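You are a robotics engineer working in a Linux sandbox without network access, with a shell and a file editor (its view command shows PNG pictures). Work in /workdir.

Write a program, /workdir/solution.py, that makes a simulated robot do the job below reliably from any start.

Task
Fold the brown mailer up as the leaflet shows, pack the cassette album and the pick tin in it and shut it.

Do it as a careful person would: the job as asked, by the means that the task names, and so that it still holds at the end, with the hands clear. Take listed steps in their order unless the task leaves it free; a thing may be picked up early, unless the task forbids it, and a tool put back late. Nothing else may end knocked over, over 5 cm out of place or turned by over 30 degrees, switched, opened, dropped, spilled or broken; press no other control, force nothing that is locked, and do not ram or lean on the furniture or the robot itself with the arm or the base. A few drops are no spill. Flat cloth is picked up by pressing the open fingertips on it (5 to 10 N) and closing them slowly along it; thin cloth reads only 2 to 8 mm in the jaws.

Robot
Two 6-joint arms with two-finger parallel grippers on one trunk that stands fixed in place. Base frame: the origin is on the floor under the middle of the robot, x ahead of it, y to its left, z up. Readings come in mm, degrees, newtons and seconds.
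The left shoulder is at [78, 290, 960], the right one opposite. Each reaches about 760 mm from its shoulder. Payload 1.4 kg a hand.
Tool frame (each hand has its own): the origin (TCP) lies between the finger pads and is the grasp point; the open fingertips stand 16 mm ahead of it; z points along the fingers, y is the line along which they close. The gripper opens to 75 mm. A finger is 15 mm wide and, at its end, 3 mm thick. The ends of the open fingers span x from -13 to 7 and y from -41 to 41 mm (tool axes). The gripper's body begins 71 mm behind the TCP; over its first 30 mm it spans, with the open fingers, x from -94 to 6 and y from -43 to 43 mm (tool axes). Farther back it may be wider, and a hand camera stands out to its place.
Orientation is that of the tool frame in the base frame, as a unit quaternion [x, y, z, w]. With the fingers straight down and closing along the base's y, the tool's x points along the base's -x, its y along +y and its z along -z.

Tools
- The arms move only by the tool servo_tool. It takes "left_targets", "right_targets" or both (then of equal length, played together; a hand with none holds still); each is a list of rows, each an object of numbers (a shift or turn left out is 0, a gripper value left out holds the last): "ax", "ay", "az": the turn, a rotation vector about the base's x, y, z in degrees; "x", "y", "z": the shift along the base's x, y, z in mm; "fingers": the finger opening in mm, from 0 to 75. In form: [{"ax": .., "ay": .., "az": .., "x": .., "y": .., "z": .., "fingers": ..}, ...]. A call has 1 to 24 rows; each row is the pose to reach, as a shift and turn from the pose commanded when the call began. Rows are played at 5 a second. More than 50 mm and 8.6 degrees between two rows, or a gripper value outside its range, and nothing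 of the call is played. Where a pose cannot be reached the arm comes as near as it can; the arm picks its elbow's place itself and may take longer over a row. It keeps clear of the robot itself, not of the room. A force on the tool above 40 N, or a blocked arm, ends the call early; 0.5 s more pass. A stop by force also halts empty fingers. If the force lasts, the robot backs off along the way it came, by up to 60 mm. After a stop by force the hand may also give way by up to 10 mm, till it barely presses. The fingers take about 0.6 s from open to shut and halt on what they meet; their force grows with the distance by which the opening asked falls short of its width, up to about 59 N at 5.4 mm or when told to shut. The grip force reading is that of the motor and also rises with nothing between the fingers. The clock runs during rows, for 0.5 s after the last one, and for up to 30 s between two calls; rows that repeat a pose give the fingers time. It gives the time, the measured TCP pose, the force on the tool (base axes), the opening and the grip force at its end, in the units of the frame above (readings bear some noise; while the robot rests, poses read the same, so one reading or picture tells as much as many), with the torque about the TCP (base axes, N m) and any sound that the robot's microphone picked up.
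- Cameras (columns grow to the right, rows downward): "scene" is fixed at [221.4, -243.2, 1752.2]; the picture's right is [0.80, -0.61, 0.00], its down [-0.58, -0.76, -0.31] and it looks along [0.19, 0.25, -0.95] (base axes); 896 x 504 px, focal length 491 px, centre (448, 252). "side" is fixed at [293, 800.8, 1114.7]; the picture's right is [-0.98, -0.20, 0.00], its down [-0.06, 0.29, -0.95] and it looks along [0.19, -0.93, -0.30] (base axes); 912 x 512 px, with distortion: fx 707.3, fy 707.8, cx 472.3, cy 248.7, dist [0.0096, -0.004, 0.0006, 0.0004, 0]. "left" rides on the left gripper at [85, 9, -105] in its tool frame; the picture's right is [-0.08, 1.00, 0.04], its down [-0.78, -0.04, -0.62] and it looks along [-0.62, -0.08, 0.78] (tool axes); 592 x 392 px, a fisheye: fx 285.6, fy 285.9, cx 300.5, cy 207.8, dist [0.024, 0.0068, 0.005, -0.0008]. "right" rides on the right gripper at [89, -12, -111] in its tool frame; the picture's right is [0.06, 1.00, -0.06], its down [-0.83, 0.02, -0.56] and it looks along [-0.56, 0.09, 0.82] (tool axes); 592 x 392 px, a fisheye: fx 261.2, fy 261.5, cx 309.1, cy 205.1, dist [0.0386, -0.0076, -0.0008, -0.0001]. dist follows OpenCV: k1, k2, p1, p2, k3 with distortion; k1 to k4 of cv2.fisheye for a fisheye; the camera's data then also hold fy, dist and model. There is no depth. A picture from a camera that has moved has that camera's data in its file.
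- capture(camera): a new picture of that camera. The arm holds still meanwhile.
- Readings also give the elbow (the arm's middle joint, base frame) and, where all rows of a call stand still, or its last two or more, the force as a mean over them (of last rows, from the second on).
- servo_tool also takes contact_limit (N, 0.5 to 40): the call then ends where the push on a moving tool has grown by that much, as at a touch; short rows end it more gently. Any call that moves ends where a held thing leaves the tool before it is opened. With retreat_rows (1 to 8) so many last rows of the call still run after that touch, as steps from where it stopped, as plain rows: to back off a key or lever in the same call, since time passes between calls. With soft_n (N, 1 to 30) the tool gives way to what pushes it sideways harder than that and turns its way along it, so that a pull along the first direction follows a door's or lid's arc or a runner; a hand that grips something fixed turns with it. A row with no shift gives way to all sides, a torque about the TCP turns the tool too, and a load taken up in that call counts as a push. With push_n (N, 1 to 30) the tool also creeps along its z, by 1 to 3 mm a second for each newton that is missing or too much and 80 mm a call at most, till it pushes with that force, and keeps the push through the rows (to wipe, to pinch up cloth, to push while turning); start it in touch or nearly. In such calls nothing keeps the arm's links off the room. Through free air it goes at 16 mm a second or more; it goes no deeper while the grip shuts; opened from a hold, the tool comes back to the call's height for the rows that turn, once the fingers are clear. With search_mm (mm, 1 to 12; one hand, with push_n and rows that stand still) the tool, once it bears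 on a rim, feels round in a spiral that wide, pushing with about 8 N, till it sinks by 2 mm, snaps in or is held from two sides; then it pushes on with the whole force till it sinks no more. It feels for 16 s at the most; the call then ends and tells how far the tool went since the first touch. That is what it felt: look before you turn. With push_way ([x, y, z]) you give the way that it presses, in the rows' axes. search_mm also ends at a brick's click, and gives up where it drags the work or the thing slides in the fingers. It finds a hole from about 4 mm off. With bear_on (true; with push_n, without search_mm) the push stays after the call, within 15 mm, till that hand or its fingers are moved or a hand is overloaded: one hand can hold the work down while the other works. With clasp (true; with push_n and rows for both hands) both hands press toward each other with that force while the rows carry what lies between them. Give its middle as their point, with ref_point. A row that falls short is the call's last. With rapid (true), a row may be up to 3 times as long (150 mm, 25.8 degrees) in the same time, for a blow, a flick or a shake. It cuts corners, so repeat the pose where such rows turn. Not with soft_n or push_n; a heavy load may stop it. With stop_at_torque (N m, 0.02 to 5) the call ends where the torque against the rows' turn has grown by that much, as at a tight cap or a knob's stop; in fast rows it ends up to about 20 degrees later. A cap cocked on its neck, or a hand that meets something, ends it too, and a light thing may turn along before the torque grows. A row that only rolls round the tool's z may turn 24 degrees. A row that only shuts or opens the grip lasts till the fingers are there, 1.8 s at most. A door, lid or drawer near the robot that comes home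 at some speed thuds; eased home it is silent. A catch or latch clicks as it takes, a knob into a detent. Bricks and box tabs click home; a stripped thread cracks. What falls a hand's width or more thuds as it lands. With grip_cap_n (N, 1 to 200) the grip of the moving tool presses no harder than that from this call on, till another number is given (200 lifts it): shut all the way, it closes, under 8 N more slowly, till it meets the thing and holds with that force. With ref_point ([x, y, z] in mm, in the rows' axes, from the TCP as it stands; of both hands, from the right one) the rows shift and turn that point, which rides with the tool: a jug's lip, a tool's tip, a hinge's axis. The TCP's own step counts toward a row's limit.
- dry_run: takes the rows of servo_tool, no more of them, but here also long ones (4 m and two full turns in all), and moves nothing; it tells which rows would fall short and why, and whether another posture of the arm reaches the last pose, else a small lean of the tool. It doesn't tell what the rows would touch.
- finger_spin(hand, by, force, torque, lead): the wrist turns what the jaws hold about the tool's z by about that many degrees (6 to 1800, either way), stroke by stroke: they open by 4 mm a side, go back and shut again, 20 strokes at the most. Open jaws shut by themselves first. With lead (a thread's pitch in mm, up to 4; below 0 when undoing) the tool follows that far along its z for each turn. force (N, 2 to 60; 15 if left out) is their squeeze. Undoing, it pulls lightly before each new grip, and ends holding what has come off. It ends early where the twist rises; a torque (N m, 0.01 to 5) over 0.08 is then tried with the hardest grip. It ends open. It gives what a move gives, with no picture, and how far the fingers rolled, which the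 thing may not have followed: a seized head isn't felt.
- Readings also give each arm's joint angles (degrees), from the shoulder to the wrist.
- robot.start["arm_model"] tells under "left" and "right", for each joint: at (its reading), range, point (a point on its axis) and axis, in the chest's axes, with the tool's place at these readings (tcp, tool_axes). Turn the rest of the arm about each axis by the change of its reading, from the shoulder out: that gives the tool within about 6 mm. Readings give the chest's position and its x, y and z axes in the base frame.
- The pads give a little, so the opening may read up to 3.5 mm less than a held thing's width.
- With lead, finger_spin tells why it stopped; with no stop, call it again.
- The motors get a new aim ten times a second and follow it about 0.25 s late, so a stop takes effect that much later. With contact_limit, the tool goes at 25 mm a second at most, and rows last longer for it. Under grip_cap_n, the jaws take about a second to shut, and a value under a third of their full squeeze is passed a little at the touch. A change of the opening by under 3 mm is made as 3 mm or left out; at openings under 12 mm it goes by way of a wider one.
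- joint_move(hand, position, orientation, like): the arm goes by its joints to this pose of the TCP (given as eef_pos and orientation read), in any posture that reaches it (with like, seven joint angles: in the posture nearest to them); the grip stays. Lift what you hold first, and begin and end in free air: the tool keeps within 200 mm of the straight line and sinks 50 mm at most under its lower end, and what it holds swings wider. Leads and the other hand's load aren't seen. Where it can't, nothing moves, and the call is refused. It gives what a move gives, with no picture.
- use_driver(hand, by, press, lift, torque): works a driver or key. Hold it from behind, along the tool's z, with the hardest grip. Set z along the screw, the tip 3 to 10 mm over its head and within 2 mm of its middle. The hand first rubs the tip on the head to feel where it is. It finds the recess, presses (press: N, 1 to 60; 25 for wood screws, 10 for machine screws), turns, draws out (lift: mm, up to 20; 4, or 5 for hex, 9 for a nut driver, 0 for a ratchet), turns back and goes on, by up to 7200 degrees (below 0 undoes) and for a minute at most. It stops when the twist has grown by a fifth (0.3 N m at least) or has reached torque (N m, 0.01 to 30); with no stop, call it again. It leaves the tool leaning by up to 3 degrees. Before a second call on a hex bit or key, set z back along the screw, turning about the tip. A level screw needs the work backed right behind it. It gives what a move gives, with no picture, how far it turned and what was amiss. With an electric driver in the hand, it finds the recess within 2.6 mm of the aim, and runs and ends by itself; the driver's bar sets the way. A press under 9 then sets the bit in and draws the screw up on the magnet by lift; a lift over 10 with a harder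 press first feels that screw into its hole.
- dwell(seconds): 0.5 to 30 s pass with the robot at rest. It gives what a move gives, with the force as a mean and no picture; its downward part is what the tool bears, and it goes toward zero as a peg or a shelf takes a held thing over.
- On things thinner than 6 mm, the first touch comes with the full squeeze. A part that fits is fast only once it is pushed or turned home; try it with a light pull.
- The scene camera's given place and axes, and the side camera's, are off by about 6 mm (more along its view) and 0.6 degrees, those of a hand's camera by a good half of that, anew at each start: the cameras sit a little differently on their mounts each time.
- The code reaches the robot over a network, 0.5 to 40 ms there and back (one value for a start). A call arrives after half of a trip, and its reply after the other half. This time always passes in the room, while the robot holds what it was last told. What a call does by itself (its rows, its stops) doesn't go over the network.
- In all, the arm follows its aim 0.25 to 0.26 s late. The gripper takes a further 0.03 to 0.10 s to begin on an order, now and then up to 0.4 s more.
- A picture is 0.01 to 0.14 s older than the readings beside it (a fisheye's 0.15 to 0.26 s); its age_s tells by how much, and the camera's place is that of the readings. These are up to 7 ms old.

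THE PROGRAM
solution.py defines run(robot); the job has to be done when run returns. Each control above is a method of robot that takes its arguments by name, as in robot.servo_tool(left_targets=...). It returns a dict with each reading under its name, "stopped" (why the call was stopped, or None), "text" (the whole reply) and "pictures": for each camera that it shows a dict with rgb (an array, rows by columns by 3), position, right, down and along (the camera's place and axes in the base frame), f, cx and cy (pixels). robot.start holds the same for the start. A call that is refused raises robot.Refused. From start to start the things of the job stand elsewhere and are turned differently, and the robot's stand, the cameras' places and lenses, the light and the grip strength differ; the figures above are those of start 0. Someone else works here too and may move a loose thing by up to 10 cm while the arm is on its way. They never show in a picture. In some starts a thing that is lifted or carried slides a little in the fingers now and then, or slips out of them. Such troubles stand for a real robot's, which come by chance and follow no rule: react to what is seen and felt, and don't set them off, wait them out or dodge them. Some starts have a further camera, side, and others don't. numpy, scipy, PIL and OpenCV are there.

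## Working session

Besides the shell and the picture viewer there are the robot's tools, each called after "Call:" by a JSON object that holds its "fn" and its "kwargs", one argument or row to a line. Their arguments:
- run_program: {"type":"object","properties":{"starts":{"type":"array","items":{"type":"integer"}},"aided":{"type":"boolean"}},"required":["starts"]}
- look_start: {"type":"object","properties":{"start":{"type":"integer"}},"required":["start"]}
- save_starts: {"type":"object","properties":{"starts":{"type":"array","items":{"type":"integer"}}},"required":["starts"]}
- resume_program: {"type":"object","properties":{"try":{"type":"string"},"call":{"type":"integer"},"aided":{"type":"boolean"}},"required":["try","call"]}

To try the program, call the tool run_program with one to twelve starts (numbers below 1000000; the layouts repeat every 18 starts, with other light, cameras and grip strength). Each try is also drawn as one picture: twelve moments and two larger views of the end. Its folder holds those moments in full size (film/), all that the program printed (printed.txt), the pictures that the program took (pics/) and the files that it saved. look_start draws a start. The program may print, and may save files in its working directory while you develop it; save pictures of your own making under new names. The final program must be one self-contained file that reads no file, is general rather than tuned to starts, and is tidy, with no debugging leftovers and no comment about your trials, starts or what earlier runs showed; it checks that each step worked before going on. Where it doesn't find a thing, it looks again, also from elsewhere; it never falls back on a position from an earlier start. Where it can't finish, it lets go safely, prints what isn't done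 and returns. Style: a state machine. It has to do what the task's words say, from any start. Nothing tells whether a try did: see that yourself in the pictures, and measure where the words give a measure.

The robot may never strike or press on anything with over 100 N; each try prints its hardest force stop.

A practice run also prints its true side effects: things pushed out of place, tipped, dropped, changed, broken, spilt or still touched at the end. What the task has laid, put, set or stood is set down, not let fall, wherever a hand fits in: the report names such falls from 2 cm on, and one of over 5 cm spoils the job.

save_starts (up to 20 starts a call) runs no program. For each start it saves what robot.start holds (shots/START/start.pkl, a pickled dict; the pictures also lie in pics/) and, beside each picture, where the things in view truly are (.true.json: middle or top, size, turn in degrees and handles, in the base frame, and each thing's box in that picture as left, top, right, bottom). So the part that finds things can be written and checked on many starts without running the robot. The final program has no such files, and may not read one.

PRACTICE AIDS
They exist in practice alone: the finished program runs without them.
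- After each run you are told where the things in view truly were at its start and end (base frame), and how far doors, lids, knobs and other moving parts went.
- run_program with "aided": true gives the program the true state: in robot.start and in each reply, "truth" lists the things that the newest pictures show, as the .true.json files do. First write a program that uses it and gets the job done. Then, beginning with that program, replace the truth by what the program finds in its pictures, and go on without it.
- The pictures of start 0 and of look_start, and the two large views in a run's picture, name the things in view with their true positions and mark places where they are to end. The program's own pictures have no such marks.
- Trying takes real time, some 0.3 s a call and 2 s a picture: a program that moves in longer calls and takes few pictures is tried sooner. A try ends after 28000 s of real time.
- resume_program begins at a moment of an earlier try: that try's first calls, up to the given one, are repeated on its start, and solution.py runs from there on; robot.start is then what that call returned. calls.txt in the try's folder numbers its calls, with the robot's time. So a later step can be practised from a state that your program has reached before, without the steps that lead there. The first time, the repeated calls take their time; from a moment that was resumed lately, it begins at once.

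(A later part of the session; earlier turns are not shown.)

```bash
cd /workdir && sed -n 1,330p src/e_job.py
```

```text
# ---------------------------------------------------------------- the job

PIN_FORCE = 16


class Job:
    def __init__(self, robot):
        self.robot, self.belief = robot, Belief()
        self.arms = Arms(robot, self.belief)
        self.work_place = None                  # where the mailer is folded
        self.held = dict.fromkeys(HANDS)        # what each hand holds
        self.locked, self.packed = set(), set()

    # ------------------------------------------------------------ looking

    def take(self, camera):
        picture = self.robot.capture(camera=camera)["pictures"][camera]
        return View(camera, picture, self.arms.joints(camera) if camera in HANDS else None)

    def look(self, *cameras, fingertips=False):
        """Brings the belief up to date from these cameras. Gives how many points of the mailer agree."""
        count = 0
        for camera in cameras:
            view = self.take(camera)
            if fingertips:
                self.belief.learn_fingertips(view, self.arms.readings[camera + "_finger_gap"])
            if camera in HANDS:
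                self.belief.set(view.name, np.zeros(6), PLAY)
            count += len(self.belief.refine([view], (6, 3, 2), self.belief.search(view, (8, 4, 2)))[0])
            self.belief.drop(view.name)
        return count

    def check(self, cameras, folds):
        """Looks at the mailer after a step that should have left these folds at these angles, give or take."""
        self.belief.doubt("place", [3, 3, 1.5])
        for name, (angle, spread) in folds.items():
            self.belief.set(name, angle, spread)
        self.look(*cameras)

    # ------------------------------------------------------------ small moves

    def here(self, hand):
        return Way(*self.arms.tip(hand), self.arms.opening[hand])

    def on(self, name, point, angles, axes=np.eye(3)):
        """A point of the flat blank and axes that ride on its panel, with the creases folded by these angles."""
        panels, point = cut_blank(self.belief["size"]), np.array(point, float)
        for angle in angles[::-1]:
            panel = panels[name]
            fold = turn(panel.axis * angle)
            point, axes, name = panel.pivot + fold @ (point - panel.pivot), fold @ axes, panel.parent
        return point, axes

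    def against(self, name, edge, angles, axes, opening, depth=15, force=0):
        """One finger's inner face against a panel's outer side, reaching `depth` past this point of its edge."""
        point, panel_axes = self.on(name, (*edge, 0), angles)
        normal, inward = -panel_axes[:, 2], -panel_axes @ USUAL_BLANK[name].out
        finger = np.sign(axes[:, 1] @ (normal - UP))
        if axes[:, 2] @ normal > 0:
            along = np.cross(normal, inward)
            inward = unit(axes[:, 2] - along * (axes[:, 2] @ along))
        point = point + depth * inward + 1.5 * normal
        return Way([*point[:2], max(point[2], 6)], axes, opening, finger, -force * normal)

    def leaning(self, hand, path, least=0):
        """The path, as a function of the tool's lean ahead, at the least lean that keeps it within reach."""
        leans = np.arange(least, least + 41, 4)
        margins = [min(self.arms.margin(hand, path(lean)), 5) for lean in leans]
        return path(leans[np.argmax(margins)])

    def obstacles(self):
        return np.vstack([mailer_lines(self.belief.values)[0]] + [block_lines(self.belief.values, name)[0] for name in THINGS if name in self.belief.values])

    def travel(self, hand, way, height, load=0):
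        """Up, across at this height at least, and down to the waypoint, by the route that keeps best clear."""
        start, obstacles, routes = self.here(hand), self.obstacles(), []
        for level in (height, height + 50, height + 100):
            first, last = (end.shifted(z=max(level - end.tip[2], 0)) for end in (start, way))
            routes.append([start, first, last, way])
            for corner in ((-50, 60), (-50, 130), (-40, 200), (0, 250), (90, 240)):
                routes += [[start, first, Way((*corner, level), end.axes, end.opening), last, way] for end in (start, way)]
        best, least = None, np.inf
        for route in sorted(routes, key=route_length):
            crowding = self.arms.crowding(hand, route, obstacles, load) if route_length(route) + 100 < least else np.inf
            if crowding < least:
                best, least = route, crowding
        self.arms.move({hand: best[1:]}, hold=3)
        self.arms.settle(hand)

    def parked(self, hand):
        point = np.array([280, SIDE[hand] * 420, 930])
        return Way(*self.arms.from_room(hand, point, pointing()), WIDE)

    def step_aside(self, hand):
        way = Way((0, 200, 110), pointing(10, 30, 30), 60)
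        if np.linalg.norm(self.here(hand).tip - way.tip) > 25:
            self.travel(hand, way, 90)

    def pinch(self, hand, part):
        """Shuts the fingers on a panel."""
        self.held[hand] = part
        if not 0.8 < self.arms.grip(hand, 0) < 8:
            raise Failed(f"the {hand} hand missed the {part}")

    def release(self, hand):
        """Lets go of what the hand holds of the mailer, and takes the hand out of the way."""
        if self.held[hand]:
            self.let_go(hand, 32, 70 if self.held[hand] == "ear" else 55)
        self.step_aside(hand)

    def pin(self, hand, way, height=40, force=(0, 0, -PIN_FORCE)):
        """Presses the card onto the table with both fingertips."""
        self.travel(hand, way.shifted(z=12), height)
        self.arms.move({hand: [way, way.pressing(*force)]}, 6, hold=3)
        if self.arms.force(hand)[2] < PIN_FORCE / 3:
            raise Failed(f"the {hand} hand doesn't bear on the card")

    def unpin(self, hand, height=30):
        way = self.here(hand)
        self.arms.move({hand: [way, way.shifted(z=6), way.shifted(z=height)]}, 20)

    def hook(self, hand, hinge, out, length, axes, push=7, opening=30, top=60):
        """Sets a fingertip on the table by a flat panel's edge, presses on the edge and eases it up
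        so far that it stays clear of the table."""
        hinge, out = np.array([*hinge, 0.0]), np.array([*out, 0.0])
        finger, axes = np.sign(axes[:, 1] @ out), turn(7 * np.cross(UP, out)) @ axes

        def at(radius, rise, push=0, down=0):
            return Way(hinge + radius * (out * cos(rise) + UP * sin(rise)), axes, opening, finger, -push * out - down * UP)

        self.travel(hand, at(length + 7, 0).shifted(z=12), 60)
        self.check([hand], {})
        self.arms.move({hand: [at(length + 7, 0).shifted(z=10), at(length + 7, 0, 0, 4)]}, 5, hold=2)
        hinge[2] = np.clip(self.arms.tip(hand)[0][2] - at(length, 0).tip[2], -6, 1) - 0.5
        self.arms.move({hand: [at(length + 4, 0, 0, 1), at(length, 0, 4, 1)]}, 4, hold=2)
        hinge += out * np.clip((self.arms.tip(hand)[0] - at(length, 0).tip) @ out, -6, 0)
        self.arms.move({hand: [at(length, 0, 4, 8), at(length, 0, push, 8), at(length, 0, push, 4), at(length, 0, push)]}, 3, hold=2)
        self.arms.move({hand: [at(length, rise, push + (4.5 - push) * rise / top) for rise in np.linspace(10, top, 6)]}, 3, hold=5)
        self.arms.move({hand: [at(length, top).shifted(*(40 * out))]}, 8, hold=5)

    # ------------------------------------------------------------ states

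    def survey(self):
        self.arms.move({hand: [self.parked(hand)] for hand in HANDS}, hold=4)
        views = [self.take(camera) for camera in ("scene", *HANDS)]
        if self.belief.find_mailer(views[0]) < 150:
            raise Failed("the mailer is not to be seen")
        self.calibrate()
        self.check([], {})
        x, y, _ = self.belief["place"]
        self.work_place = np.array([max(303 + 1.7 * self.belief["size"][1], x - 25), np.clip(y / 4, -30, -5), 0])

    def calibrate(self):
        stations = (((-20, 100, 160), 5, 10, 30), ((10, 90, 90), 0, 30, 90), ((140, 75, 70), 30, 0, 0),
                    ((110, 110, 125), 10, 45, 20), ((20, 165, 115), 5, -5, 70))
        for number, (point, ahead, inward, roll) in enumerate(stations):
            paths = {hand: self.leaning(hand, lambda lean: [Way(point, pointing(lean, inward, roll), WIDE)], ahead)
                     for hand in HANDS}
            self.arms.move(paths, hold=5)
            self.look(*HANDS, fingertips=number in (0, 2))

    def hook_wing(self):
        a, b, h = self.belief["size"]
        u = b + 1.83 * h + 9
        hook = self.leaning("right", lambda lean: [Way((u, a - 30, 50), pointing(lean))], 5)[0]
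        pins = [Way((u - 15, v, CARD), rot("z", -swing) @ pointing(lean), WIDE)
                for swing, v in ((0, 40), (25, 45), (50, 55)) for lean in range(5, 42, 6)]
        self.pin("left", max(pins, key=lambda pin: min(self.arms.margin("left", [pin]), 5)
                             + min(self.arms.apart({"left": pin, "right": hook}), 35) / 10), force=(0, -3, -18))
        self.hook("right", (u, a - 11), (0, 1), 0.83 * h, hook.axes, 11)
        self.unpin("left", 60)
        self.check(["right"], {"right wing": (25, 10)})

    def take_wing(self):
        """Pinches the lid's wing. Gives the grip as a function of the back wall's angle."""
        a, b, h = self.belief["size"]
        back = self.belief["back"]

        def grip(wall, lean, depth=22, opening=0):
            point = (b + 1.83 * h + 5, a - 11 + 0.83 * h - depth, CARD / 2)
            return Way(*self.on("left wing", point, (wall, 0, 40), rot("x", -90) @ pointing(lean)), opening)

        def approach(lean):
            return [grip(back, lean, 22, 36).shifted(v=28), grip(back, lean, 22, 36)]

        lean = max(range(-8, 33, 4), key=lambda lean: min(self.arms.margin("right", approach(lean) + [grip(30, lean)]), 5))
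        self.travel("right", approach(lean)[0], 50)
        self.arms.move({"right": approach(lean)[1:]}, 10, hold=2)
        self.pinch("right", "wing")
        return lambda wall, *rest: grip(wall, lean, *rest)

    def lift_lid(self):
        """Raises lid and back wall by the wing, and draws the mailer by it to where both hands reach all of it."""
        flat = self.belief["back"] < 15
        if flat:
            self.pin("left", Way((-12, 55, CARD), pointing(0, 20, 90), 65))
        grip, rest = self.take_wing(), max(self.belief["back"], 30)
        if flat:
            rise = [grip(wall) for wall in range(10, 86, 5)]
            rise = [way for k, way in enumerate(rise) if self.arms.margin("right", rise[:k + 1]) > 2 or k < 5]
            self.arms.move({"right": rise}, 15, hold=12)
            self.arms.move({"right": rise[:3:-1]}, 15)
            self.unpin("left", 60)
            self.belief.set("back", rest, 5)
        self.step_aside("left")
        self.drag("right", grip(rest))
        self.let_go("right", 30, 42)
        self.check(HANDS, {"right wing": (30, 8), "back": (rest - 3, 8), "lid": (0, 3)})

    def drag(self, hand, way):
        """Draws the mailer to the work place. It trails the hand, so what is missing is looked at and made up."""
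        extra = np.zeros(3)
        for _ in range(3):
            self.belief.set("place", self.work_place + extra, 0)
            self.arms.move({hand: [way]}, 8, hold=4)
            self.belief.set("place", self.work_place, [10, 10, 4])
            self.check(HANDS, {})
            if self.in_place(0.4):
                return
            extra = np.clip(extra + self.work_place - self.belief["place"], [-25, -25, -10], [25, 25, 10])

    def in_place(self, slack=1):
        return (np.abs(self.belief["place"] - self.work_place) < slack * np.array([15, 25, 7])).all()

    def behind(self, wall, clear=5):
        """A fingertip behind the back wall's top corner, when the wall stands at this angle."""
        a, b, h = self.belief["size"]
        axes = rot("z", np.interp(wall, (30, 90, 120), (10, -6, 0))) @ pointing(0, np.interp(wall, (90, 150), (60, 40)))
        if wall >= 90:
            return Way(self.on("back", (b + h + 4, a - 29, -clear), [wall])[0], axes)
        return Way(self.on("back", (b + h + 14, a - 11, -clear), [wall])[0] + 21 * axes[:, 2], axes)

    def fold_back(self):
        b, behind = self.belief["size"][1], self.behind
        self.pin("left", self.leaning("left", lambda give: [Way((12 - b, -15, CARD), pointing(50 - give / 8, 0, 90))])[0])
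        under = behind(self.belief["back"] - 6)
        under.tip[2] = max(under.tip[2], 8)
        self.travel("right", under.shifted(v=70), 30)
        self.arms.move({"right": [under]}, 12)
        self.arms.move({"right": [behind(wall) for wall in range(40, 141, 10)] + [behind(150).pressing(-2, 0, -5)]}, 15, hold=20)
        self.arms.move({"right": [behind(wall) for wall in range(140, 79, -10)] + [behind(78).shifted(v=80, z=40)]}, 15)
        self.unpin("left")
        self.check(["right", "scene"], {"back": (82, 10), "lid": (0, 6), "right wing": (30, 8), "right back ear": (0, 5)})

    def hold_front(self, hand):
        """Takes the front wall, stands it upright and presses it onto the table."""
        if self.held[hand] == "front wall":
            return
        self.release(OTHER[hand])
        a, wall = self.belief["size"][0], self.belief["front"]

        def grip(wall, depth=28, opening=0):
            return self.front_grip(wall, a - 52, 38, 0, None, depth, opening)

        self.travel(hand, grip(wall, -12, 36), 85)
        self.arms.move({hand: [grip(wall, opening=36)]}, 12, hold=2)
        self.pinch(hand, "front wall")
        if not self.in_place(0.7):
            self.drag(hand, grip(89))
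        self.arms.move({hand: [grip(89), grip(89).pressing(z=-12)]}, 5, hold=3)
        self.check(HANDS, {"front": (88, 2)})

    def front_grip(self, wall, v, inward, tilt=0, lean=None, depth=24, opening=0):
        """The left fingers about the front wall, which stands at this angle to the table."""
        a, b, h = self.belief["size"]
        reach = h - 1 - depth
        point = (b - 2 * b * cos(tilt) - reach * cos(wall), v, CARD / 2 + 2 * b * sin(tilt) + reach * sin(wall))
        return Way(point, pointing(lean or 90 - wall, inward, 90), opening)

    def raise_front(self):
        """The right hand tips the mailer back by its lid; the left takes the front wall and bends it against the table."""
        a, b, h = self.belief["size"]
        back, lid = self.belief["back"], self.belief["lid"]

        def on_lid(tilt):
            return Way(self.on("lid", (3 * b + h - 18, 40, CARD + 4), (back - tilt, lid))[0], pointing(25, 20, 90))

        def grip(wall, *rest):
            return self.front_grip(wall, 30, 15, *rest)

        self.travel("left", grip(20, 20, 30, -12, 60), 60)
        self.travel("right", on_lid(-12).shifted(v=a + 30), 150)
        self.arms.move({"right": [on_lid(-12), on_lid(-4)]})
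        self.arms.move({"right": [on_lid(tilt) for tilt in (0, 10, 20, 33)]}, 8)
        self.arms.move({"left": [grip(20, 20, 45, 24, 60)]}, 12, hold=2)
        self.arms.move({"left": [grip(20, 20, 50, 24, 20)]}, 5, hold=2)
        self.arms.move({"right": [on_lid(15), on_lid(0), on_lid(-12), on_lid(-12).shifted(v=a + 30)],
                        "left": [grip(32, 17, 50)]}, 10)
        self.arms.move({"left": [grip(50, 10), grip(60), grip(80), grip(110)]}, 12, hold=10)
        self.arms.move({"left": [grip(80), grip(62)]}, 12, hold=2)
        self.arms.move({"left": [grip(62, 0, None, 24, 34), grip(62, 0, None, -15, 34)]}, 15, hold=5)
        self.check(["left"], {"front": (56, 10), "back": (back - 15, 8)})

    def fold_front(self):
        a, b, h = self.belief["size"]
        hold = Way((b - 22, 25, CARD), pointing(9, 36, 90))

        def before(wall, force=0):
            axes = pointing(*(np.interp(wall, (50, 110), keys) for keys in ((36, 48), (22, 36))), 90)
            return self.against("front", (1 - b - h, 37), [wall], axes, np.interp(wall, (110, 145), (34, 20)), 12, force)

        def sweep(walls, forces, hold_rows=0):
            ways = [before(wall, force) for wall, force in zip(walls, forces)]
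            self.arms.move({"left": ways, "right": [hold.pressing(-0.8 * way.force[0], 0, -PIN_FORCE) for way in ways]}, 8, hold_rows)

        self.pin("right", hold, 85)
        self.travel("left", before(self.belief["front"] - 12), 60)
        sweep((60, 75, 90), (1, 2, 3), 2)
        sweep((100, 115, 130), (4, 5, 5), 2)
        sweep((145, 155), (5, 5), 20)
        sweep((145, 130, 115, 100, 85), (3, 2, 1, 0, 0))
        self.arms.move({"left": [before(75).shifted(-25, 0, 50)]}, 15, hold=5)
        self.unpin("right", 80)
        self.check(["left"], {"front": (90, 10)})

    def fold_front_ear(self, hand):
        self.hold_front(OTHER[hand])
        a, b, h = self.belief["size"]
        wall = self.belief["front"]

        def at(ear):
            axes = rot("z", np.interp(ear, (20, 90), (60, 15))) @ pointing(0, np.interp(ear, (20, 90), (30, 38)))
            return Way(self.on("left front ear", (-b - 27, a + 0.92 * b - 17, -3), (wall, ear))[0], axes, 60, 1)

        self.travel(hand, at(self.belief[hand + " front ear"] - 15), 85)
        self.arms.move({hand: [at(ear) for ear in range(0, 91, 15)]}, 15, hold=2)
        self.arms.move({hand: [at(ear) for ear in (105, 120, 135, 145, 156)]}, 15, hold=15)
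        self.arms.move({hand: [at(ear) for ear in range(120, 44, -15)] + [at(45).shifted(z=55)]}, 15, hold=6)
```

```bash
cd /workdir && sed -n 330,620p src/e_job.py; cat src/f_machine.py
```

```text
        self.arms.move({hand: [at(ear) for ear in range(120, 44, -15)] + [at(45).shifted(z=55)]}, 15, hold=6)
        self.check([hand], {hand + " front ear": (80, 15), "front": (wall, 5)})

    def fold_back_ear(self, hand):
        self.hold_front(OTHER[hand])
        a, b, h = self.belief["size"]
        wall = self.belief["back"]

        def at(ear):
            swing, lean = (np.interp(ear, (10, 50, 90, 130), keys) for keys in ((0, 5, 30, 60), (35, 50, 50, 42)))
            return Way(self.on("left back ear", (b + 24, a + 0.92 * b - 17, -6), (wall, ear))[0], rot("z", swing) @ pointing(0, lean))

        self.travel(hand, at(-15).shifted(13, 45, 25), 85)
        self.arms.move({hand: [at(-15).shifted(13, 0, 3)]}, 20)
        self.arms.move({hand: [at(ear) for ear in range(0, 91, 15)]}, 15, hold=2)
        self.arms.move({hand: [at(ear) for ear in (105, 120, 135, 145, 156)]}, 15, hold=15)
        self.arms.move({hand: [at(ear) for ear in range(120, 44, -15)] + [at(45).shifted(-30, 50, 55)]}, 15, hold=6)
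        self.check([hand], {hand + " back ear": (80, 15), "back": (wall, 5)})

    def hold_ear(self, hand, ear=72):
        """Takes the back ear and pulls the back wall upright by it, till the ear bears on the table."""
        a, b, h = self.belief["size"]
        back, now = self.belief["back"], self.belief[hand + " back ear"]

        def grip(wall, ear, height=0.4 * h, opening=0):
            axes = rot("y", 90) @ rot("z", -90) @ pointing(42)
            return Way(*self.on("left back ear", (b + height, a + 0.6 * b, CARD / 2), (wall, ear), axes), opening)

        self.travel(hand, grip(back, now, h + 8, 36), 85)
        self.arms.move({hand: [grip(back, now, opening=36)]}, 12, hold=2)
        self.pinch(hand, "ear")
        self.arms.move({hand: [grip(90, ear), grip(92, ear).pressing(z=-6)]}, 5, hold=2)
        eased = grip(87, ear).shifted(*(self.here(hand).tip - grip(92, ear).tip))
        self.arms.move({hand: [eased]}, 3, hold=2)

    def hook_side(self, hand):
        self.hold_front(OTHER[hand])
        a, b, h = self.belief["size"]
        self.hook(hand, (0, a + h + 3), (0, 1), h - 0.5, pointing(10))
        self.check([hand], {hand + " outer": (6, 4), hand + " rim": (35, 10), hand + " inner": (12, 8)})

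    def side_angles(self, hand):
        return [self.belief[f"{hand} {name}"] for name in ("outer", "rim", "inner")]

    def raise_side(self, hand):
        """Takes the side flap by its end and stands the outer wall up."""
        self.hold_front(OTHER[hand])
        a, b, h = self.belief["size"]

        def grip(outer, inner, force=0, opening=0, depth=22):
            point = self.on("left inner", (-6, a + 2 * h + 2.5 - depth, CARD / 2), (outer, inner * 0.8, inner * 0.2))[0]
            return Way(point, rot("x", outer + inner - 90) @ pointing(20), opening, 0, rot("x", outer) @ UP * force)

        def under(angles, *rest):
            return self.against("left inner", (-6, a + 2 * h + 2.5), angles, grip(0, 47).axes, *rest)

        first = under(self.side_angles(hand), 36, 20)
        self.travel(hand, first.shifted(v=22), 60)
        self.arms.move({hand: [first, under((5, 34, 8), 30, 22, 1.5), grip(5, 42)]}, 5)
        self.pinch(hand, "side flap")
        self.arms.move({hand: [grip(20, 40, 2), grip(50, 30, 2), grip(70, 24, 2), grip(88, 22, 2)]}, 8, hold=5)
        self.arms.move({hand: [grip(70, 20, 1), grip(50, 20), grip(48, 20, 0, 36), grip(48, 20, 0, 36, -20)]}, 12, hold=5)
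        self.held[hand] = None
        self.check([hand], {hand + " outer": (47, 8), hand + " rim": (20, 8), hand + " inner": (0, 4)})

    def roll_side(self, hand):
        """Pushes the side flap over the ears till its inner wall is level."""
        a, b, h = self.belief["size"]

        def at(outer, inner, force=0, clear=2):
            axes = pointing(*(np.interp(outer + inner, (70, 120, 180), keys) for keys in ((15, 25, 32), (52, 25, 5))))
            point, panel = self.on("left inner", (-6, a + 2 * h - 20, -clear), (outer, inner * 0.65, inner * 0.35))
            return Way(point, axes, finger=-1, force=force * panel[:, 2])

        outer, rim, inner = self.side_angles(hand)
        self.travel(hand, at(outer, rim + inner, 0, 18), 135)
        self.arms.move({hand: [at(88, angle, 2) for angle in np.linspace(rim + inner + 15, 92, 4)]}, 8, hold=2)

    def tuck_side(self, hand):
        """With a finger to either side of the wall, folds the inner wall down and draws its tabs into their slots."""
        a, b, h = self.belief["size"]

        def astride(inner, opening=None):
            depth, lean, room, push = (np.interp(inner, (95, 115, 132, 155), keys) for keys in
                                       ((24, 24, 22, 3), (-3, 0, 0, -10), (32, 28, 4, 3), (0.8, 0.5, 0, 0)))
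            point = self.on("left inner", (-6, a + 2 * h + 2.5 - depth, -2), (89, inner / 2, inner / 2))[0]
            axes = pointing(32, lean)
            return Way(point, axes, opening or ([point[0], a + room, h] - point) @ axes[:, 1], -1, (0, -push, 0))

        self.arms.sounds = ""
        self.arms.move({hand: [astride(95, NARROW), astride(95), astride(115)]}, 4, hold=2)
        self.arms.move({hand: [astride(inner) for inner in (124, 132)]}, 4, hold=2)
        self.arms.move({hand: [astride(inner) for inner in (142, 155)]}, 6, hold=2)
        shut = Way([*astride(180).tip[:2], 16], astride(180).axes, 8)
        self.arms.grip(hand, self.arms.opening[hand], 25)
        self.arms.move({hand: [shut]}, 2, hold=5)
        for squeeze in (8, 13, 16):
            if self.arms.sounds.count("click") < 2:
                self.arms.grip(hand, 8, squeeze)
                self.arms.move({hand: [Way([*shut.tip[:2], self.here(hand).tip[2] - 13], shut.axes, 8)]}, 1.5, hold=3)
        self.arms.grip(hand, 30)
        self.arms.move({hand: [self.here(hand).shifted(-35, -12, 70)]}, 20, hold=5)

    def lock_side(self, hand):
        """Rolls the side flap over the ears into its slots. Till one side is locked, the back wall has to be held upright."""
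        helper = OTHER[hand]
        self.hold_front(helper)
        self.roll_side(hand)
        if not self.locked:
            self.let_go(helper)
            self.hold_ear(helper)
        self.tuck_side(hand)
        if not self.locked:
            self.release(helper)
        self.check([hand], {hand + " outer": (88, 4), hand + " rim": (82, 6), hand + " inner": (96, 6), "back": (86, 5)})
        outer, rim, inner = self.side_angles(hand)
        if outer > 80 and rim + inner > 165:
            self.locked.add(hand)

    def let_go(self, hand, opening=32, back=55):
        """Opens the fingers and draws them back along their length."""
        self.arms.move({hand: [self.here(hand)]})
        self.arms.grip(hand, opening)
        self.held[hand] = None
        self.arms.move({hand: [self.here(hand).back(back)]}, 20, hold=5)

    def grasp(self, hand, name):
        """The grip on the cassette, across its thickness, or on the tin, that is best within reach."""
        (x, y, yaw), size = self.belief[name], self.belief[name + " size"]
        if name == "cassette":
            choices = [(rot("z", yaw + swing) @ pointing(lean, 0, 90), size[2] - 26, size[1], lean / 4)
                       for swing in (90, 270) for lean in (0, 4, 8, 12)]
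        else:
            choices = [(rot("z", yaw + swing) @ pointing(35), 4, size[1 - swing // 90 % 2], swing % 180 / 9)
                       for swing in (0, 90, 180, 270)]
        ways = [Way(*self.arms.from_room(hand, np.array([x, y, self.belief["table"] + height]), axes), min(width + 35, WIDE))
                for axes, height, width, _ in choices]
        best = np.argmax([min(self.arms.margin(hand, [way, way.back(50)]), 20) - choice[3] for way, choice in zip(ways, choices)])
        return ways[best], choices[best][2]

    def fetch(self, name, lift):
        """Picks a thing up with the hand on its side. Gives that hand."""
        hand = "left" if self.belief[name][1] > self.work_place[1] else "right"
        way, width = self.grasp(hand, name)
        self.travel(hand, way.back(50), 110)
        self.check([hand], {})
        way, width = self.grasp(hand, name)
        self.arms.move({hand: [way.back(40), way]}, 12, hold=2)
        self.held[hand] = name
        if abs(self.arms.grip(hand, 0, 20) - width) > 8:
            self.let_go(hand, way.opening)
            raise Failed(f"the {hand} hand missed the {name}")
        self.arms.move({hand: [self.here(hand).shifted(z=lift)]}, 20, hold=2)
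        return hand

    def in_the_way(self, name):
        """Whether a thing stands where the hands will pass when they fold the mailer."""
        u, v, z = (block_lines(self.belief.values, name)[0] - [*self.work_place[:2], self.belief["table"]]).T
        return ((np.abs(v) < 268) & (u < 235) | (np.abs(v) < 340) & (u < 85) & (z > 30)).any()

    def set_aside(self, name):
        """Moves a thing out of the hands' way, just above the table."""
        hand = self.fetch(name, 10)
        u = np.clip(self.belief[name][0], self.belief["place"][0] + 40, self.work_place[0] + 100)
        if name == "cassette":
            point, axes = [u, self.work_place[1] + SIDE[hand] * 362, self.belief["cassette size"][2] - 26], pointing()
        else:
            point, axes = [u, self.work_place[1] + SIDE[hand] * 320, 4], pointing(35)
        way = Way(*self.arms.from_room(hand, point + self.belief["table"] * UP, axes), 0)
        self.arms.move({hand: [way.shifted(z=10)]}, 15, hold=2)
        self.arms.move({hand: [way, way.pressing(z=-2)]}, 4, hold=2)
        self.let_go(hand, min(self.arms.readings[hand + "_finger_gap"] + 30, WIDE), 60)
        self.check([hand], {})

    def pack(self, name):
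        for hand in HANDS:
            self.release(hand)
        hand = self.fetch(name, 70)
        (self.lay_cassette if name == "cassette" else self.lay_tin)(hand)
        self.held[hand] = None
        self.check([hand], {})

    def lay_cassette(self, hand):
        """Stands the cassette aslant in the tray, then lets it down along the front finger."""
        b, (_, thickness, height) = self.belief["size"][1], self.belief["cassette size"]
        foot = np.array([b - 20, 0, CARD])

        def at(slope, lean, past, opening):
            axes = pointing(lean, 0, 90)
            return Way(foot + height * np.array([-cos(slope), 0, sin(slope)]) + past * axes[:, 2], axes, opening, -1)

        held = at(48, 42, 26, thickness)
        held.opening = 0
        self.travel(hand, held.shifted(-4, 0, 15), 125, 120)
        self.arms.move({hand: [held]}, 5, hold=2)
        self.arms.move({hand: [at(48, 42, 26, thickness + 6), at(44, 38, 18, 36), at(33, 25, 8, 36), at(28, 25, -10, 36)]}, 4, hold=2)
        self.arms.move({hand: [self.here(hand).back(70)]}, 20, hold=5)

    def lay_tin(self, hand):
        """Sets the tin down on the cassette."""
        b, (_, thickness, height) = self.belief["size"][1], self.belief["cassette size"]
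        way = Way((b - 20 - height / 2, 0, CARD + thickness + 4), pointing(35), 0)
        self.travel(hand, way.shifted(z=15), 90, 60)
        self.arms.move({hand: [way, way.pressing(z=-2)]}, 5, hold=2)
        self.let_go(hand, min(self.arms.readings[hand + "_finger_gap"] + 14, WIDE), 80)

    def fold_wing(self, hand):
        """One fingertip sweeps the wing round; the other comes to bear on the lid from behind."""
        self.hold_front(OTHER[hand])
        a, b, h = self.belief["size"]

        def at(wing, room=0, force=0, lid=3, clear=2):
            point, panel = self.on("left wing", (b + 1.85 * h, a + 0.83 * h - 28, -clear), (90, lid, wing))
            axes, back = pointing(6, 58, 90), self.on("lid", (b + 1.85 * h, 0, 0), (90, lid))[0]
            return Way(point, axes, np.clip((back - point) @ axes[:, 1] + room, 13, WIDE), -1, force * panel[:, 2])

        first = at(0, lid=min(self.belief["lid"], 0), clear=18)
        if self.belief[hand + " wing"] < 45:
            self.travel(hand, first.shifted(v=30, z=15), 120)
            self.arms.move({hand: [first, at(15), at(35), at(55, 10, 1), at(75, 30, 2), at(95, 30, 3)]}, 10, hold=2)
        else:
            self.travel(hand, at(75, 30).back(60), 120)
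            self.arms.move({hand: [at(75, 30, 2), at(95, 30, 3)]}, 10, hold=2)
        self.arms.move({hand: [at(115, 20, 3), at(135, 0, 2), at(150), at(162)]}, 6, hold=5)
        self.arms.move({hand: [at(135, 15), at(105, 34), at(75, 34), at(75, 34).back(55)]}, 12, hold=5)
        self.check([hand], {hand + " wing": (88, 10), "lid": (0, 8)})

    def bend_tuck(self, hand):
        """Takes the tuck flap from above and breaks its crease."""
        self.hold_front(OTHER[hand])
        a, b, h = self.belief["size"]

        def grip(lid, tuck, opening=0):
            point = self.on("tuck", (3 * b + 1.83 * h - 32, a - 48, CARD / 2), (90, lid, tuck))[0]
            return Way(point, pointing(max(lid + tuck, 10), 36, 90), opening)

        first = grip(self.belief["lid"], self.belief["tuck"], 50)
        self.travel(hand, first.back(40), 200)
        self.arms.move({hand: [first, grip(7, 3, 24)]}, 10, hold=2)
        self.pinch(hand, "tuck flap")
        last = self.leaning(hand, lambda give: [grip(-15 - give / 4, 99)])
        self.arms.move({hand: [grip(4, 30), grip(-3, 55), grip(-9, 75), *last]}, 8, hold=5)
        self.arms.move({hand: [grip(-8, 75), grip(0, 55), grip(0, 52, 40), grip(0, 52, 40).back(50)]}, 12, hold=5)
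        self.held[hand] = None
        self.check([hand], {"tuck": (50, 10), "lid": (0, 8)})

    def on_lid(self, lid, lean, opening, force=4):
        """The rear fingertip on the lid, near the tuck flap."""
        a, b, h = self.belief["size"]
        return Way(self.on("lid", (3 * b + h - 41, 0, 0), (91, lid))[0], pointing(lean, 36, 90), opening, 1, (0, 0, -force))

    def shut_lid(self, hand):
        """Squeezes the tuck flap toward the lid between two fingertips, and lowers both till the flap is in the tray."""
        self.release(OTHER[hand])
        self.check([hand], {})
        a, b, h = self.belief["size"]
        crease, start, tuck = 3 * b + h - 6, self.belief["lid"], min(self.belief["tuck"], 75)

        def astride(lid, tuck, reach=35, force=0, room=0):
            front = self.on("tuck", (crease + reach, 0, 0), (91, lid, tuck))[0]
            back = self.on("lid", (crease - 35, 0, 0), (91, lid))[0]
            axes = pointing(max(lid + tuck / 2 - 90, 38 - tuck / 2, -8), 36, 90)
            return Way(front, axes, min((back - front) @ axes[:, 1] + room, WIDE), -1, force * unit([b, 0, h] - front))

        first, lid = astride(start, tuck, 42, 0, 28), min(start + 8, 42)
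        self.travel(hand, first.shifted(10, 0, 14), 150)
        self.arms.move({hand: [first, astride(lid, tuck + 15, 41, 1, 28), astride(lid + 2, 100, 38, 4, 20),
                               astride(lid + 4, 120, 36, 4, 4), astride(lid + 6, 135, 35, 3)]}, 5, hold=2)
        if np.linalg.norm(self.here(hand).tip - astride(lid + 6, 135).tip) > 22:
            raise Failed("the fingers didn't get astride the tuck flap")
        self.arms.move({hand: [astride(angle, 135).pressing(z=-3) for angle in np.linspace(lid + 6, 73, 7)]}, 6, hold=2)
        self.arms.move({hand: [self.on_lid(75, 24, 36), self.on_lid(76, 4, 50), self.on_lid(80, 0, 66)]}, 4, hold=2)
        self.press_home(hand)

    def press_lid(self, hand):
        self.travel(hand, self.on_lid(self.belief["lid"] - 12, 0, 66, 0), 130)
        self.press_home(hand)

    def press_home(self, hand):
        self.arms.move({hand: [self.on_lid(84, 2, 66), self.on_lid(91, 5, 66), self.on_lid(91, 5, 66, 18)]}, 4, hold=20)
        self.arms.move({hand: [self.on_lid(91, 5, 66, 0), self.on_lid(91, 5, 66).shifted(z=8)]}, 2)
        self.unpin(hand, 60)
        self.step_aside(hand)
        self.check(HANDS, {"lid": (90, 10), "tuck": (90, 5)})

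    # ------------------------------------------------------------ the state machine

    def next_state(self):
        """The first step whose result is not there, by what was last seen, and what it is to be done to."""
        fold = self.belief
        if self.work_place is None:
            return State.SURVEY, ()
        for name in THINGS:
            if len(self.locked) < 2 and self.in_the_way(name):
                return State.SET_ASIDE, (name,)
        if fold["front"] < 33:
            if fold["back"] < 15 and fold["right wing"] < 15:
                return State.HOOK_WING, ()
            if fold["back"] < 15 or not self.in_place(1.2):
                return State.LIFT_LID, ()
            return State.FOLD_BACK if fold["back"] < 60 else State.RAISE_FRONT, ()
        if fold["front"] < 72 and not self.locked:
            return State.FOLD_FRONT, ()
        for hand in HANDS:
            for ear, state in (("back", State.FOLD_BACK_EAR), ("front", State.FOLD_FRONT_EAR)):
                if fold[f"{hand} {ear} ear"] < 65 and fold[hand + " outer"] < 25:
                    return state, (hand,)
        for hand in HANDS[::-1]:
            if hand not in self.locked:
                if sum(self.side_angles(hand)) < 11:
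                    return State.HOOK_SIDE, (hand,)
                return State.RAISE_SIDE if fold[hand + " outer"] < 30 else State.LOCK_SIDE, (hand,)
        for name in THINGS:
            if name not in self.packed:
                return State.PACK, (name,)
        if fold["lid"] < 30:
            for hand in HANDS[::-1]:
                if fold[hand + " wing"] < 78:
                    return State.FOLD_WING, (hand,)
            if fold["tuck"] < 35:
                return State.BEND_TUCK, ("left",)
        if fold["lid"] < 87:
            return State.SHUT_LID if fold["lid"] < 60 else State.PRESS_LID, ("left",)
        return State.DONE, ()

    def recover(self):
        for hand in HANDS:
            self.let_go(hand, max(self.arms.opening[hand], 32 * bool(self.held[hand])), 45)
        for hand in HANDS:
            self.step_aside(hand)
        self.check(HANDS, {})

    def run(self):
        tries = Counter()
        while True:
            state, arguments = self.next_state()
            tries[state, arguments] += 1
            if state is State.DONE or tries[state, arguments] > TRIES:
                break
            try:
                getattr(self, state.name.lower())(*arguments)
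            except Failed as failure:
                print(f"While trying to {state.value.format(*arguments)}: {failure}")
                self.recover()
        for hand in HANDS:
            self.release(hand)


class State(Enum):
    SURVEY = "find the mailer, the cassette and the tin"
    SET_ASIDE = "move the {} out of the way"
    HOOK_WING = "get a wing of the lid off the table"
    LIFT_LID = "lift the lid"
    FOLD_BACK = "fold up the back wall"
    RAISE_FRONT = "get the front wall off the table"
    FOLD_FRONT = "fold up the front wall"
    FOLD_BACK_EAR = "fold in the {} back ear"
    FOLD_FRONT_EAR = "fold in the {} front ear"
    HOOK_SIDE = "get the {} side flap off the table"
    RAISE_SIDE = "fold up the {} side wall"
    LOCK_SIDE = "roll the {} side wall into its slots"
    PACK = "pack the {}"
    FOLD_WING = "fold in the lid's {} wing"
    BEND_TUCK = "fold the tuck flap"
    SHUT_LID = "shut the lid"
    PRESS_LID = "press the lid home"
    DONE = "done"


TRIES = 3


def run(robot):
    Job(robot).run()
```

```bash
cd /workdir && cat dev/harness.py dev/build.sh dev/sum.py dev/lg.sh dev/vw.py dev/ed.py dev/trk.py
```

```text
# ---- dev harness
import pickle, json, base64, zlib, copy
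np.set_printoptions(precision=1,suppress=True,linewidth=200)
_LOG=open('log.txt','w')
def log(*a): print(*a,file=_LOG,flush=True)
_AB={'front wall':'F','back wall':'B','lid':'L','tuck flap':'T'}
def _ab(n):
    n=n.replace('brown mailer ',''); return _AB.get(n) or ''.join(w[0] for w in n.split())
def _v(a): return '('+' '.join(f'{x:.1f}' for x in a)+')'
def _i(a): return '('+' '.join(str(round(x)) for x in a)+')'
class Spy:
    def __init__(s,robot,n): s.r=robot; s.n=n; s.start=robot.start; s.Refused=robot.Refused; s.seen={}; s.T={}; s.note(robot.start); s.pics=[]
    def note(s,r):
        for t in r.get('truth',[]): s.T[_ab(t['name'])]=t
    def news(s):
        o=[]
        for k,t in s.T.items():
            x=(f"{t['now']:.0f}" if abs(t['now'])>0.5 else "0") if 'now' in t else (f"{[int(c) for c in t['centre']]}{t['yaw']:.0f}/{t['tilt']}".replace(' ','') if 'tilt' in t else '0')
            if s.seen.get(k,'0')!=x: o.append(f'{k}={x}')
            s.seen[k]=x
        return ' '.join(o)
    def __getattr__(s,name):
        def f(**k):
            s.n+=1; r=getattr(s.r,name)(**k); s.note(r)
            ex={a:b for a,b in r.items() if not a.startswith(('left','right','chest')) and a not in('text','t','truth','pictures','stops so far') and b}
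            if ex: log('   !!',s.n,str(ex.get('stopped') or ex)[:90])
            if 'short' in r.get('text','') or 'near' in r.get('text',''): log('   ??',s.n,[l for l in r['text'].split('\n') if 'short' in l or 'near' in l][:1])
            return r
        return f
QUIET=[]
_move=Arms.move
def _m(s,paths,*a,**k):
    import sys
    try: _move(s,paths,*a,**k)
    finally:
        o=f"{s.robot.n} {sys._getframe(1).f_code.co_name} "
        for h in paths:
            p=s.tip(h)[0]; m=s.margin(h,paths[h]); o+=f"{h[0]}{_i(p)} g{s.readings[h+'_finger_gap']:.0f} e{_i(p-paths[h][-1].tip)} F{_i(s.force(h))} "+(f'M{m:.0f} ' if m<3 else '')
        if not QUIET: log(o,s.robot.news())
        checkpoint()
Arms.move=_m
_take=Job.take
def _t(s,camera):
    v=_take(s,camera); r=s.robot
    pickle.dump(dict(camera=camera,picture=v.lens,joints=v.joints,values=s.belief.values,cov=s.belief.cov,truth=r.T,arms={h:(s.arms.joints(h),s.arms.readings[h+'_finger_gap']) for h in HANDS}),open(f'view{r.n:03d}.pkl','wb')); return v
Job.take=_t
_look=Job.look; _OLD={}
def _l(s,*a,**k):
    import sys
    r=_look(s,*a,**k); B=s.belief
    log(s.robot.n,'LOOK',a,_v(B['place']),' '.join(f"{_ab(n)}={B[n]:.0f}"+(f"~{B.spread(n)[0]:.0f}" if B.spread(n)[0]>2 else '') for n in FOLDS if abs(B[n]-_OLD.get(n,0))>2 or B.spread(n)[0]>3),r if np.isscalar(r) else '','|',s.robot.news()); _OLD.update({n:B[n] for n in FOLDS}); checkpoint(); return r
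Job.look=_l
_TR={'front':'F','back':'B','lid':'L','tuck':'T',**{f'{h} {n}':h[0]+k for h in HANDS for n,k in(('front ear','fe'),('back ear','be'),('wing','lw'),('outer','ow'),('rim','wt'),('inner','iw'))}}
def _aided(s,cameras,folds=None,*a,**k):
    B=s.belief; views=[s.take(c) for c in (('left','right','scene') if cameras else ())]; views=[v for v in views if v.camera in cameras]; T=s.robot.T; m=T['bm']; p=np.array([*m['centre'][:2],m['yaw']+90])
    if not hasattr(s,'gauge'): s.gauge=(B['place']-p)*[1,1,0]
    if (np.abs(B['place']-p-s.gauge)>[1.5,1.5,0.8]).any(): B.set('place',p+s.gauge,[1,1,0.4])
    else: B.doubt('place',[.5,.5,.2])
    for n in FOLDS: B.set(n,T[_TR[n]]['now'],0.5)
    for n,k in(('cassette','ca'),('tin','pt')):
        t=T[k]; B.set(n,np.array([*t['centre'][:2],t['yaw']])+s.gauge,0); B.set(n+' size',t['size'],0)
        (s.packed.add if np.hypot(*(np.array(t['centre'][:2])-p[:2]))<45 else s.packed.discard)(n)
    for v in views:
        if v.camera in HANDS: B.set(v.name,np.zeros(6),PLAY)
    c=[len(x) for x in B.refine(views,(4,2,2))] if views else 0
    for v in views: B.drop(v.name)
    log(s.robot.n,'AID',_v(B['place']-p-s.gauge),c,s.robot.news()); checkpoint()
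_check=Job.check; Job.check=_aided
_ns=Job.next_state; STOP=[]
import time
def _n(s):
    r=_ns(s); log(s.robot.n,'STATE',r[0].name,*r[1],f"t={s.arms.readings['t']:.0f}"); checkpoint()
    if r[0].name in STOP: raise SystemExit
    return r
Job.next_state=_n
def print(*a,_p=print,**k): _p(*a,**k) if k else log('FAIL',*a)
def checkpoint():
    j=_JOB; st=({k:v for k,v in j.__dict__.items() if k not in('robot','arms','belief')},{k:v for k,v in j.arms.__dict__.items() if k not in('robot','belief','readings')},(j.belief.values,j.belief.cov),j.robot.T)
    pickle.dump(st,open(f'cp{j.robot.n:03d}.pkl','wb'))
def snap(*cams):
    for c in cams: _JOB.take(c)
    log(_JOB.robot.n,'snap',cams,_JOB.robot.news()); checkpoint()
def need(k,lo,hi=999):
    x=_JOB.robot.T[k]['now']
    if not lo<=x<=hi: raise Failed(f'{k}={x}')
def run(robot):
    global _JOB
    j=_JOB=Job(Spy(robot,RESUME[0] if RESUME else 0))
    if RESUME:
        a,b,c,T=pickle.loads(zlib.decompress(base64.b64decode(RESUME[1]))); j.__dict__.update(a); j.arms.__dict__.update(b); j.belief.values,j.belief.cov=c; j.robot.T={**T,**j.robot.T}
    try: experiment(j)
    except SystemExit: pass
    except Exception:
        import traceback; log(' | '.join(l.strip()[:150] for l in traceback.format_exc().split('\n')[-9:] if not l.startswith('    '))); snap('side' if 'side' in robot.start['pictures'] else 'scene')
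    j.robot.seen={}; log('END',j.robot.news())
#!/bin/bash
# usage: build.sh 'python statements on j' [run call]   |   build.sh final
cd /workdir
cat src/[a-z]_*.py > solution.py
[ "$1" = final ] && exit
python3 - "$@" >> solution.py <<'P'
import sys,glob,base64,zlib
print(open('dev/harness.py').read())
print('def experiment(j):\n    '+sys.argv[1].replace('\n','\n    '))
if len(sys.argv)>2:
    d=glob.glob(f'runs/{sys.argv[2]}*')[0]; n=int(sys.argv[3])
    print('RESUME=',(n,base64.b64encode(zlib.compress(open(f'{d}/cp{n:03d}.pkl','rb').read()))))
else: print('RESUME=None')
P
python3 -m py_compile solution.py
import sys,glob,re
# sum.py N : one line per run for the last N runs (or given run prefixes)
ds=sorted(glob.glob('/workdir/runs/*'))
ds=ds[-int(sys.argv[1]):] if len(sys.argv[1])<3 else [glob.glob(f'/workdir/runs/{a}*')[0] for a in sys.argv[1:]]
for d in ds:
    o=[]; L=open(d+'/log.txt').read().split('\n'); seen=[]; last=''
    for l in L:
        w=l.split()
        if 'STATE' in l:
            k=' '.join(w[2:-1]); last=f'{w[0]}:{k} {w[-1]}'
            if k in seen: o.append(f'again {w[0]}:{k}')
            seen.append(k)
        elif l.startswith(('FAIL','Traceback','VIS')) or 'Error' in l or 'Failed' in l: o.append(l.replace('FAIL While trying to ','!')[:130])
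        elif '??' in l: o.append('short'+w[1])
        elif '!!' in l and 'click' not in l: o.append(' '.join(w[1:])[:50])
    print(d.split('/')[-1],'; '.join(o),'=>',last,'' if 'DONE' in last else L[-2][:200])
#!/bin/bash
# lg.sh run from to [width]
awk -v a=$2 -v b=$3 '{n=($1~/^[0-9]+$/)?$1:(($2~/^[0-9]+$/)?$2:n)} n>=a&&n<=b' /workdir/runs/$1/log.txt | sed -E "s,(ca|pt)=[^ ]* ?,,g" | cut -c1-${4:-150}
import sys,glob,pickle,cv2,numpy as np
# vw.py run cols H n[:l,t,r,b]...
ims=[]; H=int(sys.argv[3]); cols=int(sys.argv[2])
for a in sys.argv[4:]:
    run=sys.argv[1]
    if '/' in a: run,a=a.split('/')
    n,_,c=a.partition(':'); d=pickle.load(open(glob.glob(f'/workdir/runs/{run}/view{int(n):03d}.pkl')[0],'rb')); im=d['picture']['rgb'][...,::-1]
    if c: c=list(map(int,c.split(','))); im=im[c[1]:c[3],c[0]:c[2]]
    im=cv2.resize(im,(int(im.shape[1]*H/im.shape[0]),H),interpolation=cv2.INTER_AREA if H<im.shape[0] else cv2.INTER_CUBIC); im=(255*(im/255.)**0.75).astype(np.uint8)
    cv2.putText(im,f"{n} {d['camera']}",(4,16),0,0.5,(0,255,255),1); ims.append(im)
rows=[np.hstack(ims[i:i+cols]) for i in range(0,len(ims),cols)]; W=max(r.shape[1] for r in rows)
cv2.imwrite('/workdir/v/a.png',np.vstack([np.pad(r,((0,0),(0,W-r.shape[1]),(0,0))) for r in rows]))
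import re
def sub(name,new,f='/workdir/src/e_job.py'):
    """replace (or delete, or append) a method"""
    s=open(f).read()
    m=re.search(r'    def '+name+r'\(.*?(?=\n    def |\n    # ---|\n\n[A-Za-z#]|\Z)',s,re.S)
    if not m: s=s.rstrip('\n')+'\n\n'+new.strip('\n')+'\n'
    elif new: s=s[:m.start()]+new.strip('\n')+'\n'+s[m.end():]
    else: s=s[:m.start()]+s[m.end()+1:]
    open(f,'w').write(s)
def rep(a,b,f='/workdir/src/e_job.py'):
    s=open(f).read(); assert s.count(a)==1,(s.count(a),a); open(f,'w').write(s.replace(a,b))
"""offline tracker tests: from dev.trk import *"""
from dev.clr import *
import time
TR={'F':'F','B':'B','L':'L','T':'T','lfe':'lfe','lbe':'lbe','rfe':'rfe','rbe':'rbe','lw':'llw','rw':'rlw','lo':'low','ro':'row','lr':'lwt','rr':'rwt','li':'liw','ri':'riw'}
def load(run,n,start=''):
    d=pickle.load(open(glob.glob(f'/workdir/runs/{run}*{start}/view{n:03d}.pkl')[0],'rb')); d['view']=View(d['camera'],d['picture'],d['joints']); return d
def jobat(d):
    j=Job(Fake()); j.belief.values=copy.deepcopy(d['values']); j.belief.cov=d['cov'].copy(); return j
def show(j,d):
    B=j.belief; T=d['truth']; m=T['bm']
    return f"err{B['place']-[*m['centre'][:2],m['yaw']+90]} "+' '.join(f"{k}={B[n]:.0f}~{B.spread(n)[0]:.0f}({T[TR[k]]['now']:.0f})" for k,n in AB.items() if B.spread(n)[0]>0 and TR[k] in T)
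def draw(view,B,agree=None,H=400,pad=25):
    lines=mailer_lines(B.values); pose=view.pose(B.values); px=view.project(pose,lines[0]); hid=hidden_by_mailer(B.values,pose[0],lines[0])
    im=view.lens['rgb'][...,::-1]; lo=np.maximum(px.min(0)-pad,0).astype(int); hi=np.minimum(px.max(0)+pad,im.shape[1::-1]).astype(int)
    s=H/(hi[1]-lo[1]); im=cv2.resize(im[lo[1]:hi[1],lo[0]:hi[0]],None,fx=s,fy=s,interpolation=cv2.INTER_CUBIC); im=(255*(im/255.)**0.75).astype(np.uint8)
    for i,p in enumerate(px):
        if not hid[i]: cv2.circle(im,tuple(int(c) for c in((p-lo+.5)*s)),1,(0,255,0) if agree is not None and i in agree else(0,0,255),-1)
    return im
def sheet(ims,cols=2):
    rows=[np.hstack(ims[i:i+cols]) for i in range(0,len(ims),cols)]; W=max(r.shape[1] for r in rows)
    cv2.imwrite('/workdir/v/a.png',np.vstack([np.pad(r,((0,0),(0,W-r.shape[1]),(0,0))) for r in rows]))
def see(j,d):
    v=d['view']; B=j.belief
    if v.camera in HANDS: B.set(v.name,np.zeros(6),PLAY)
    ag=B.refine([v],(6,3,2),B.search(v,(8,4,2)))[0]; im=draw(v,B,ag); B.drop(v.name); return ag,im
```

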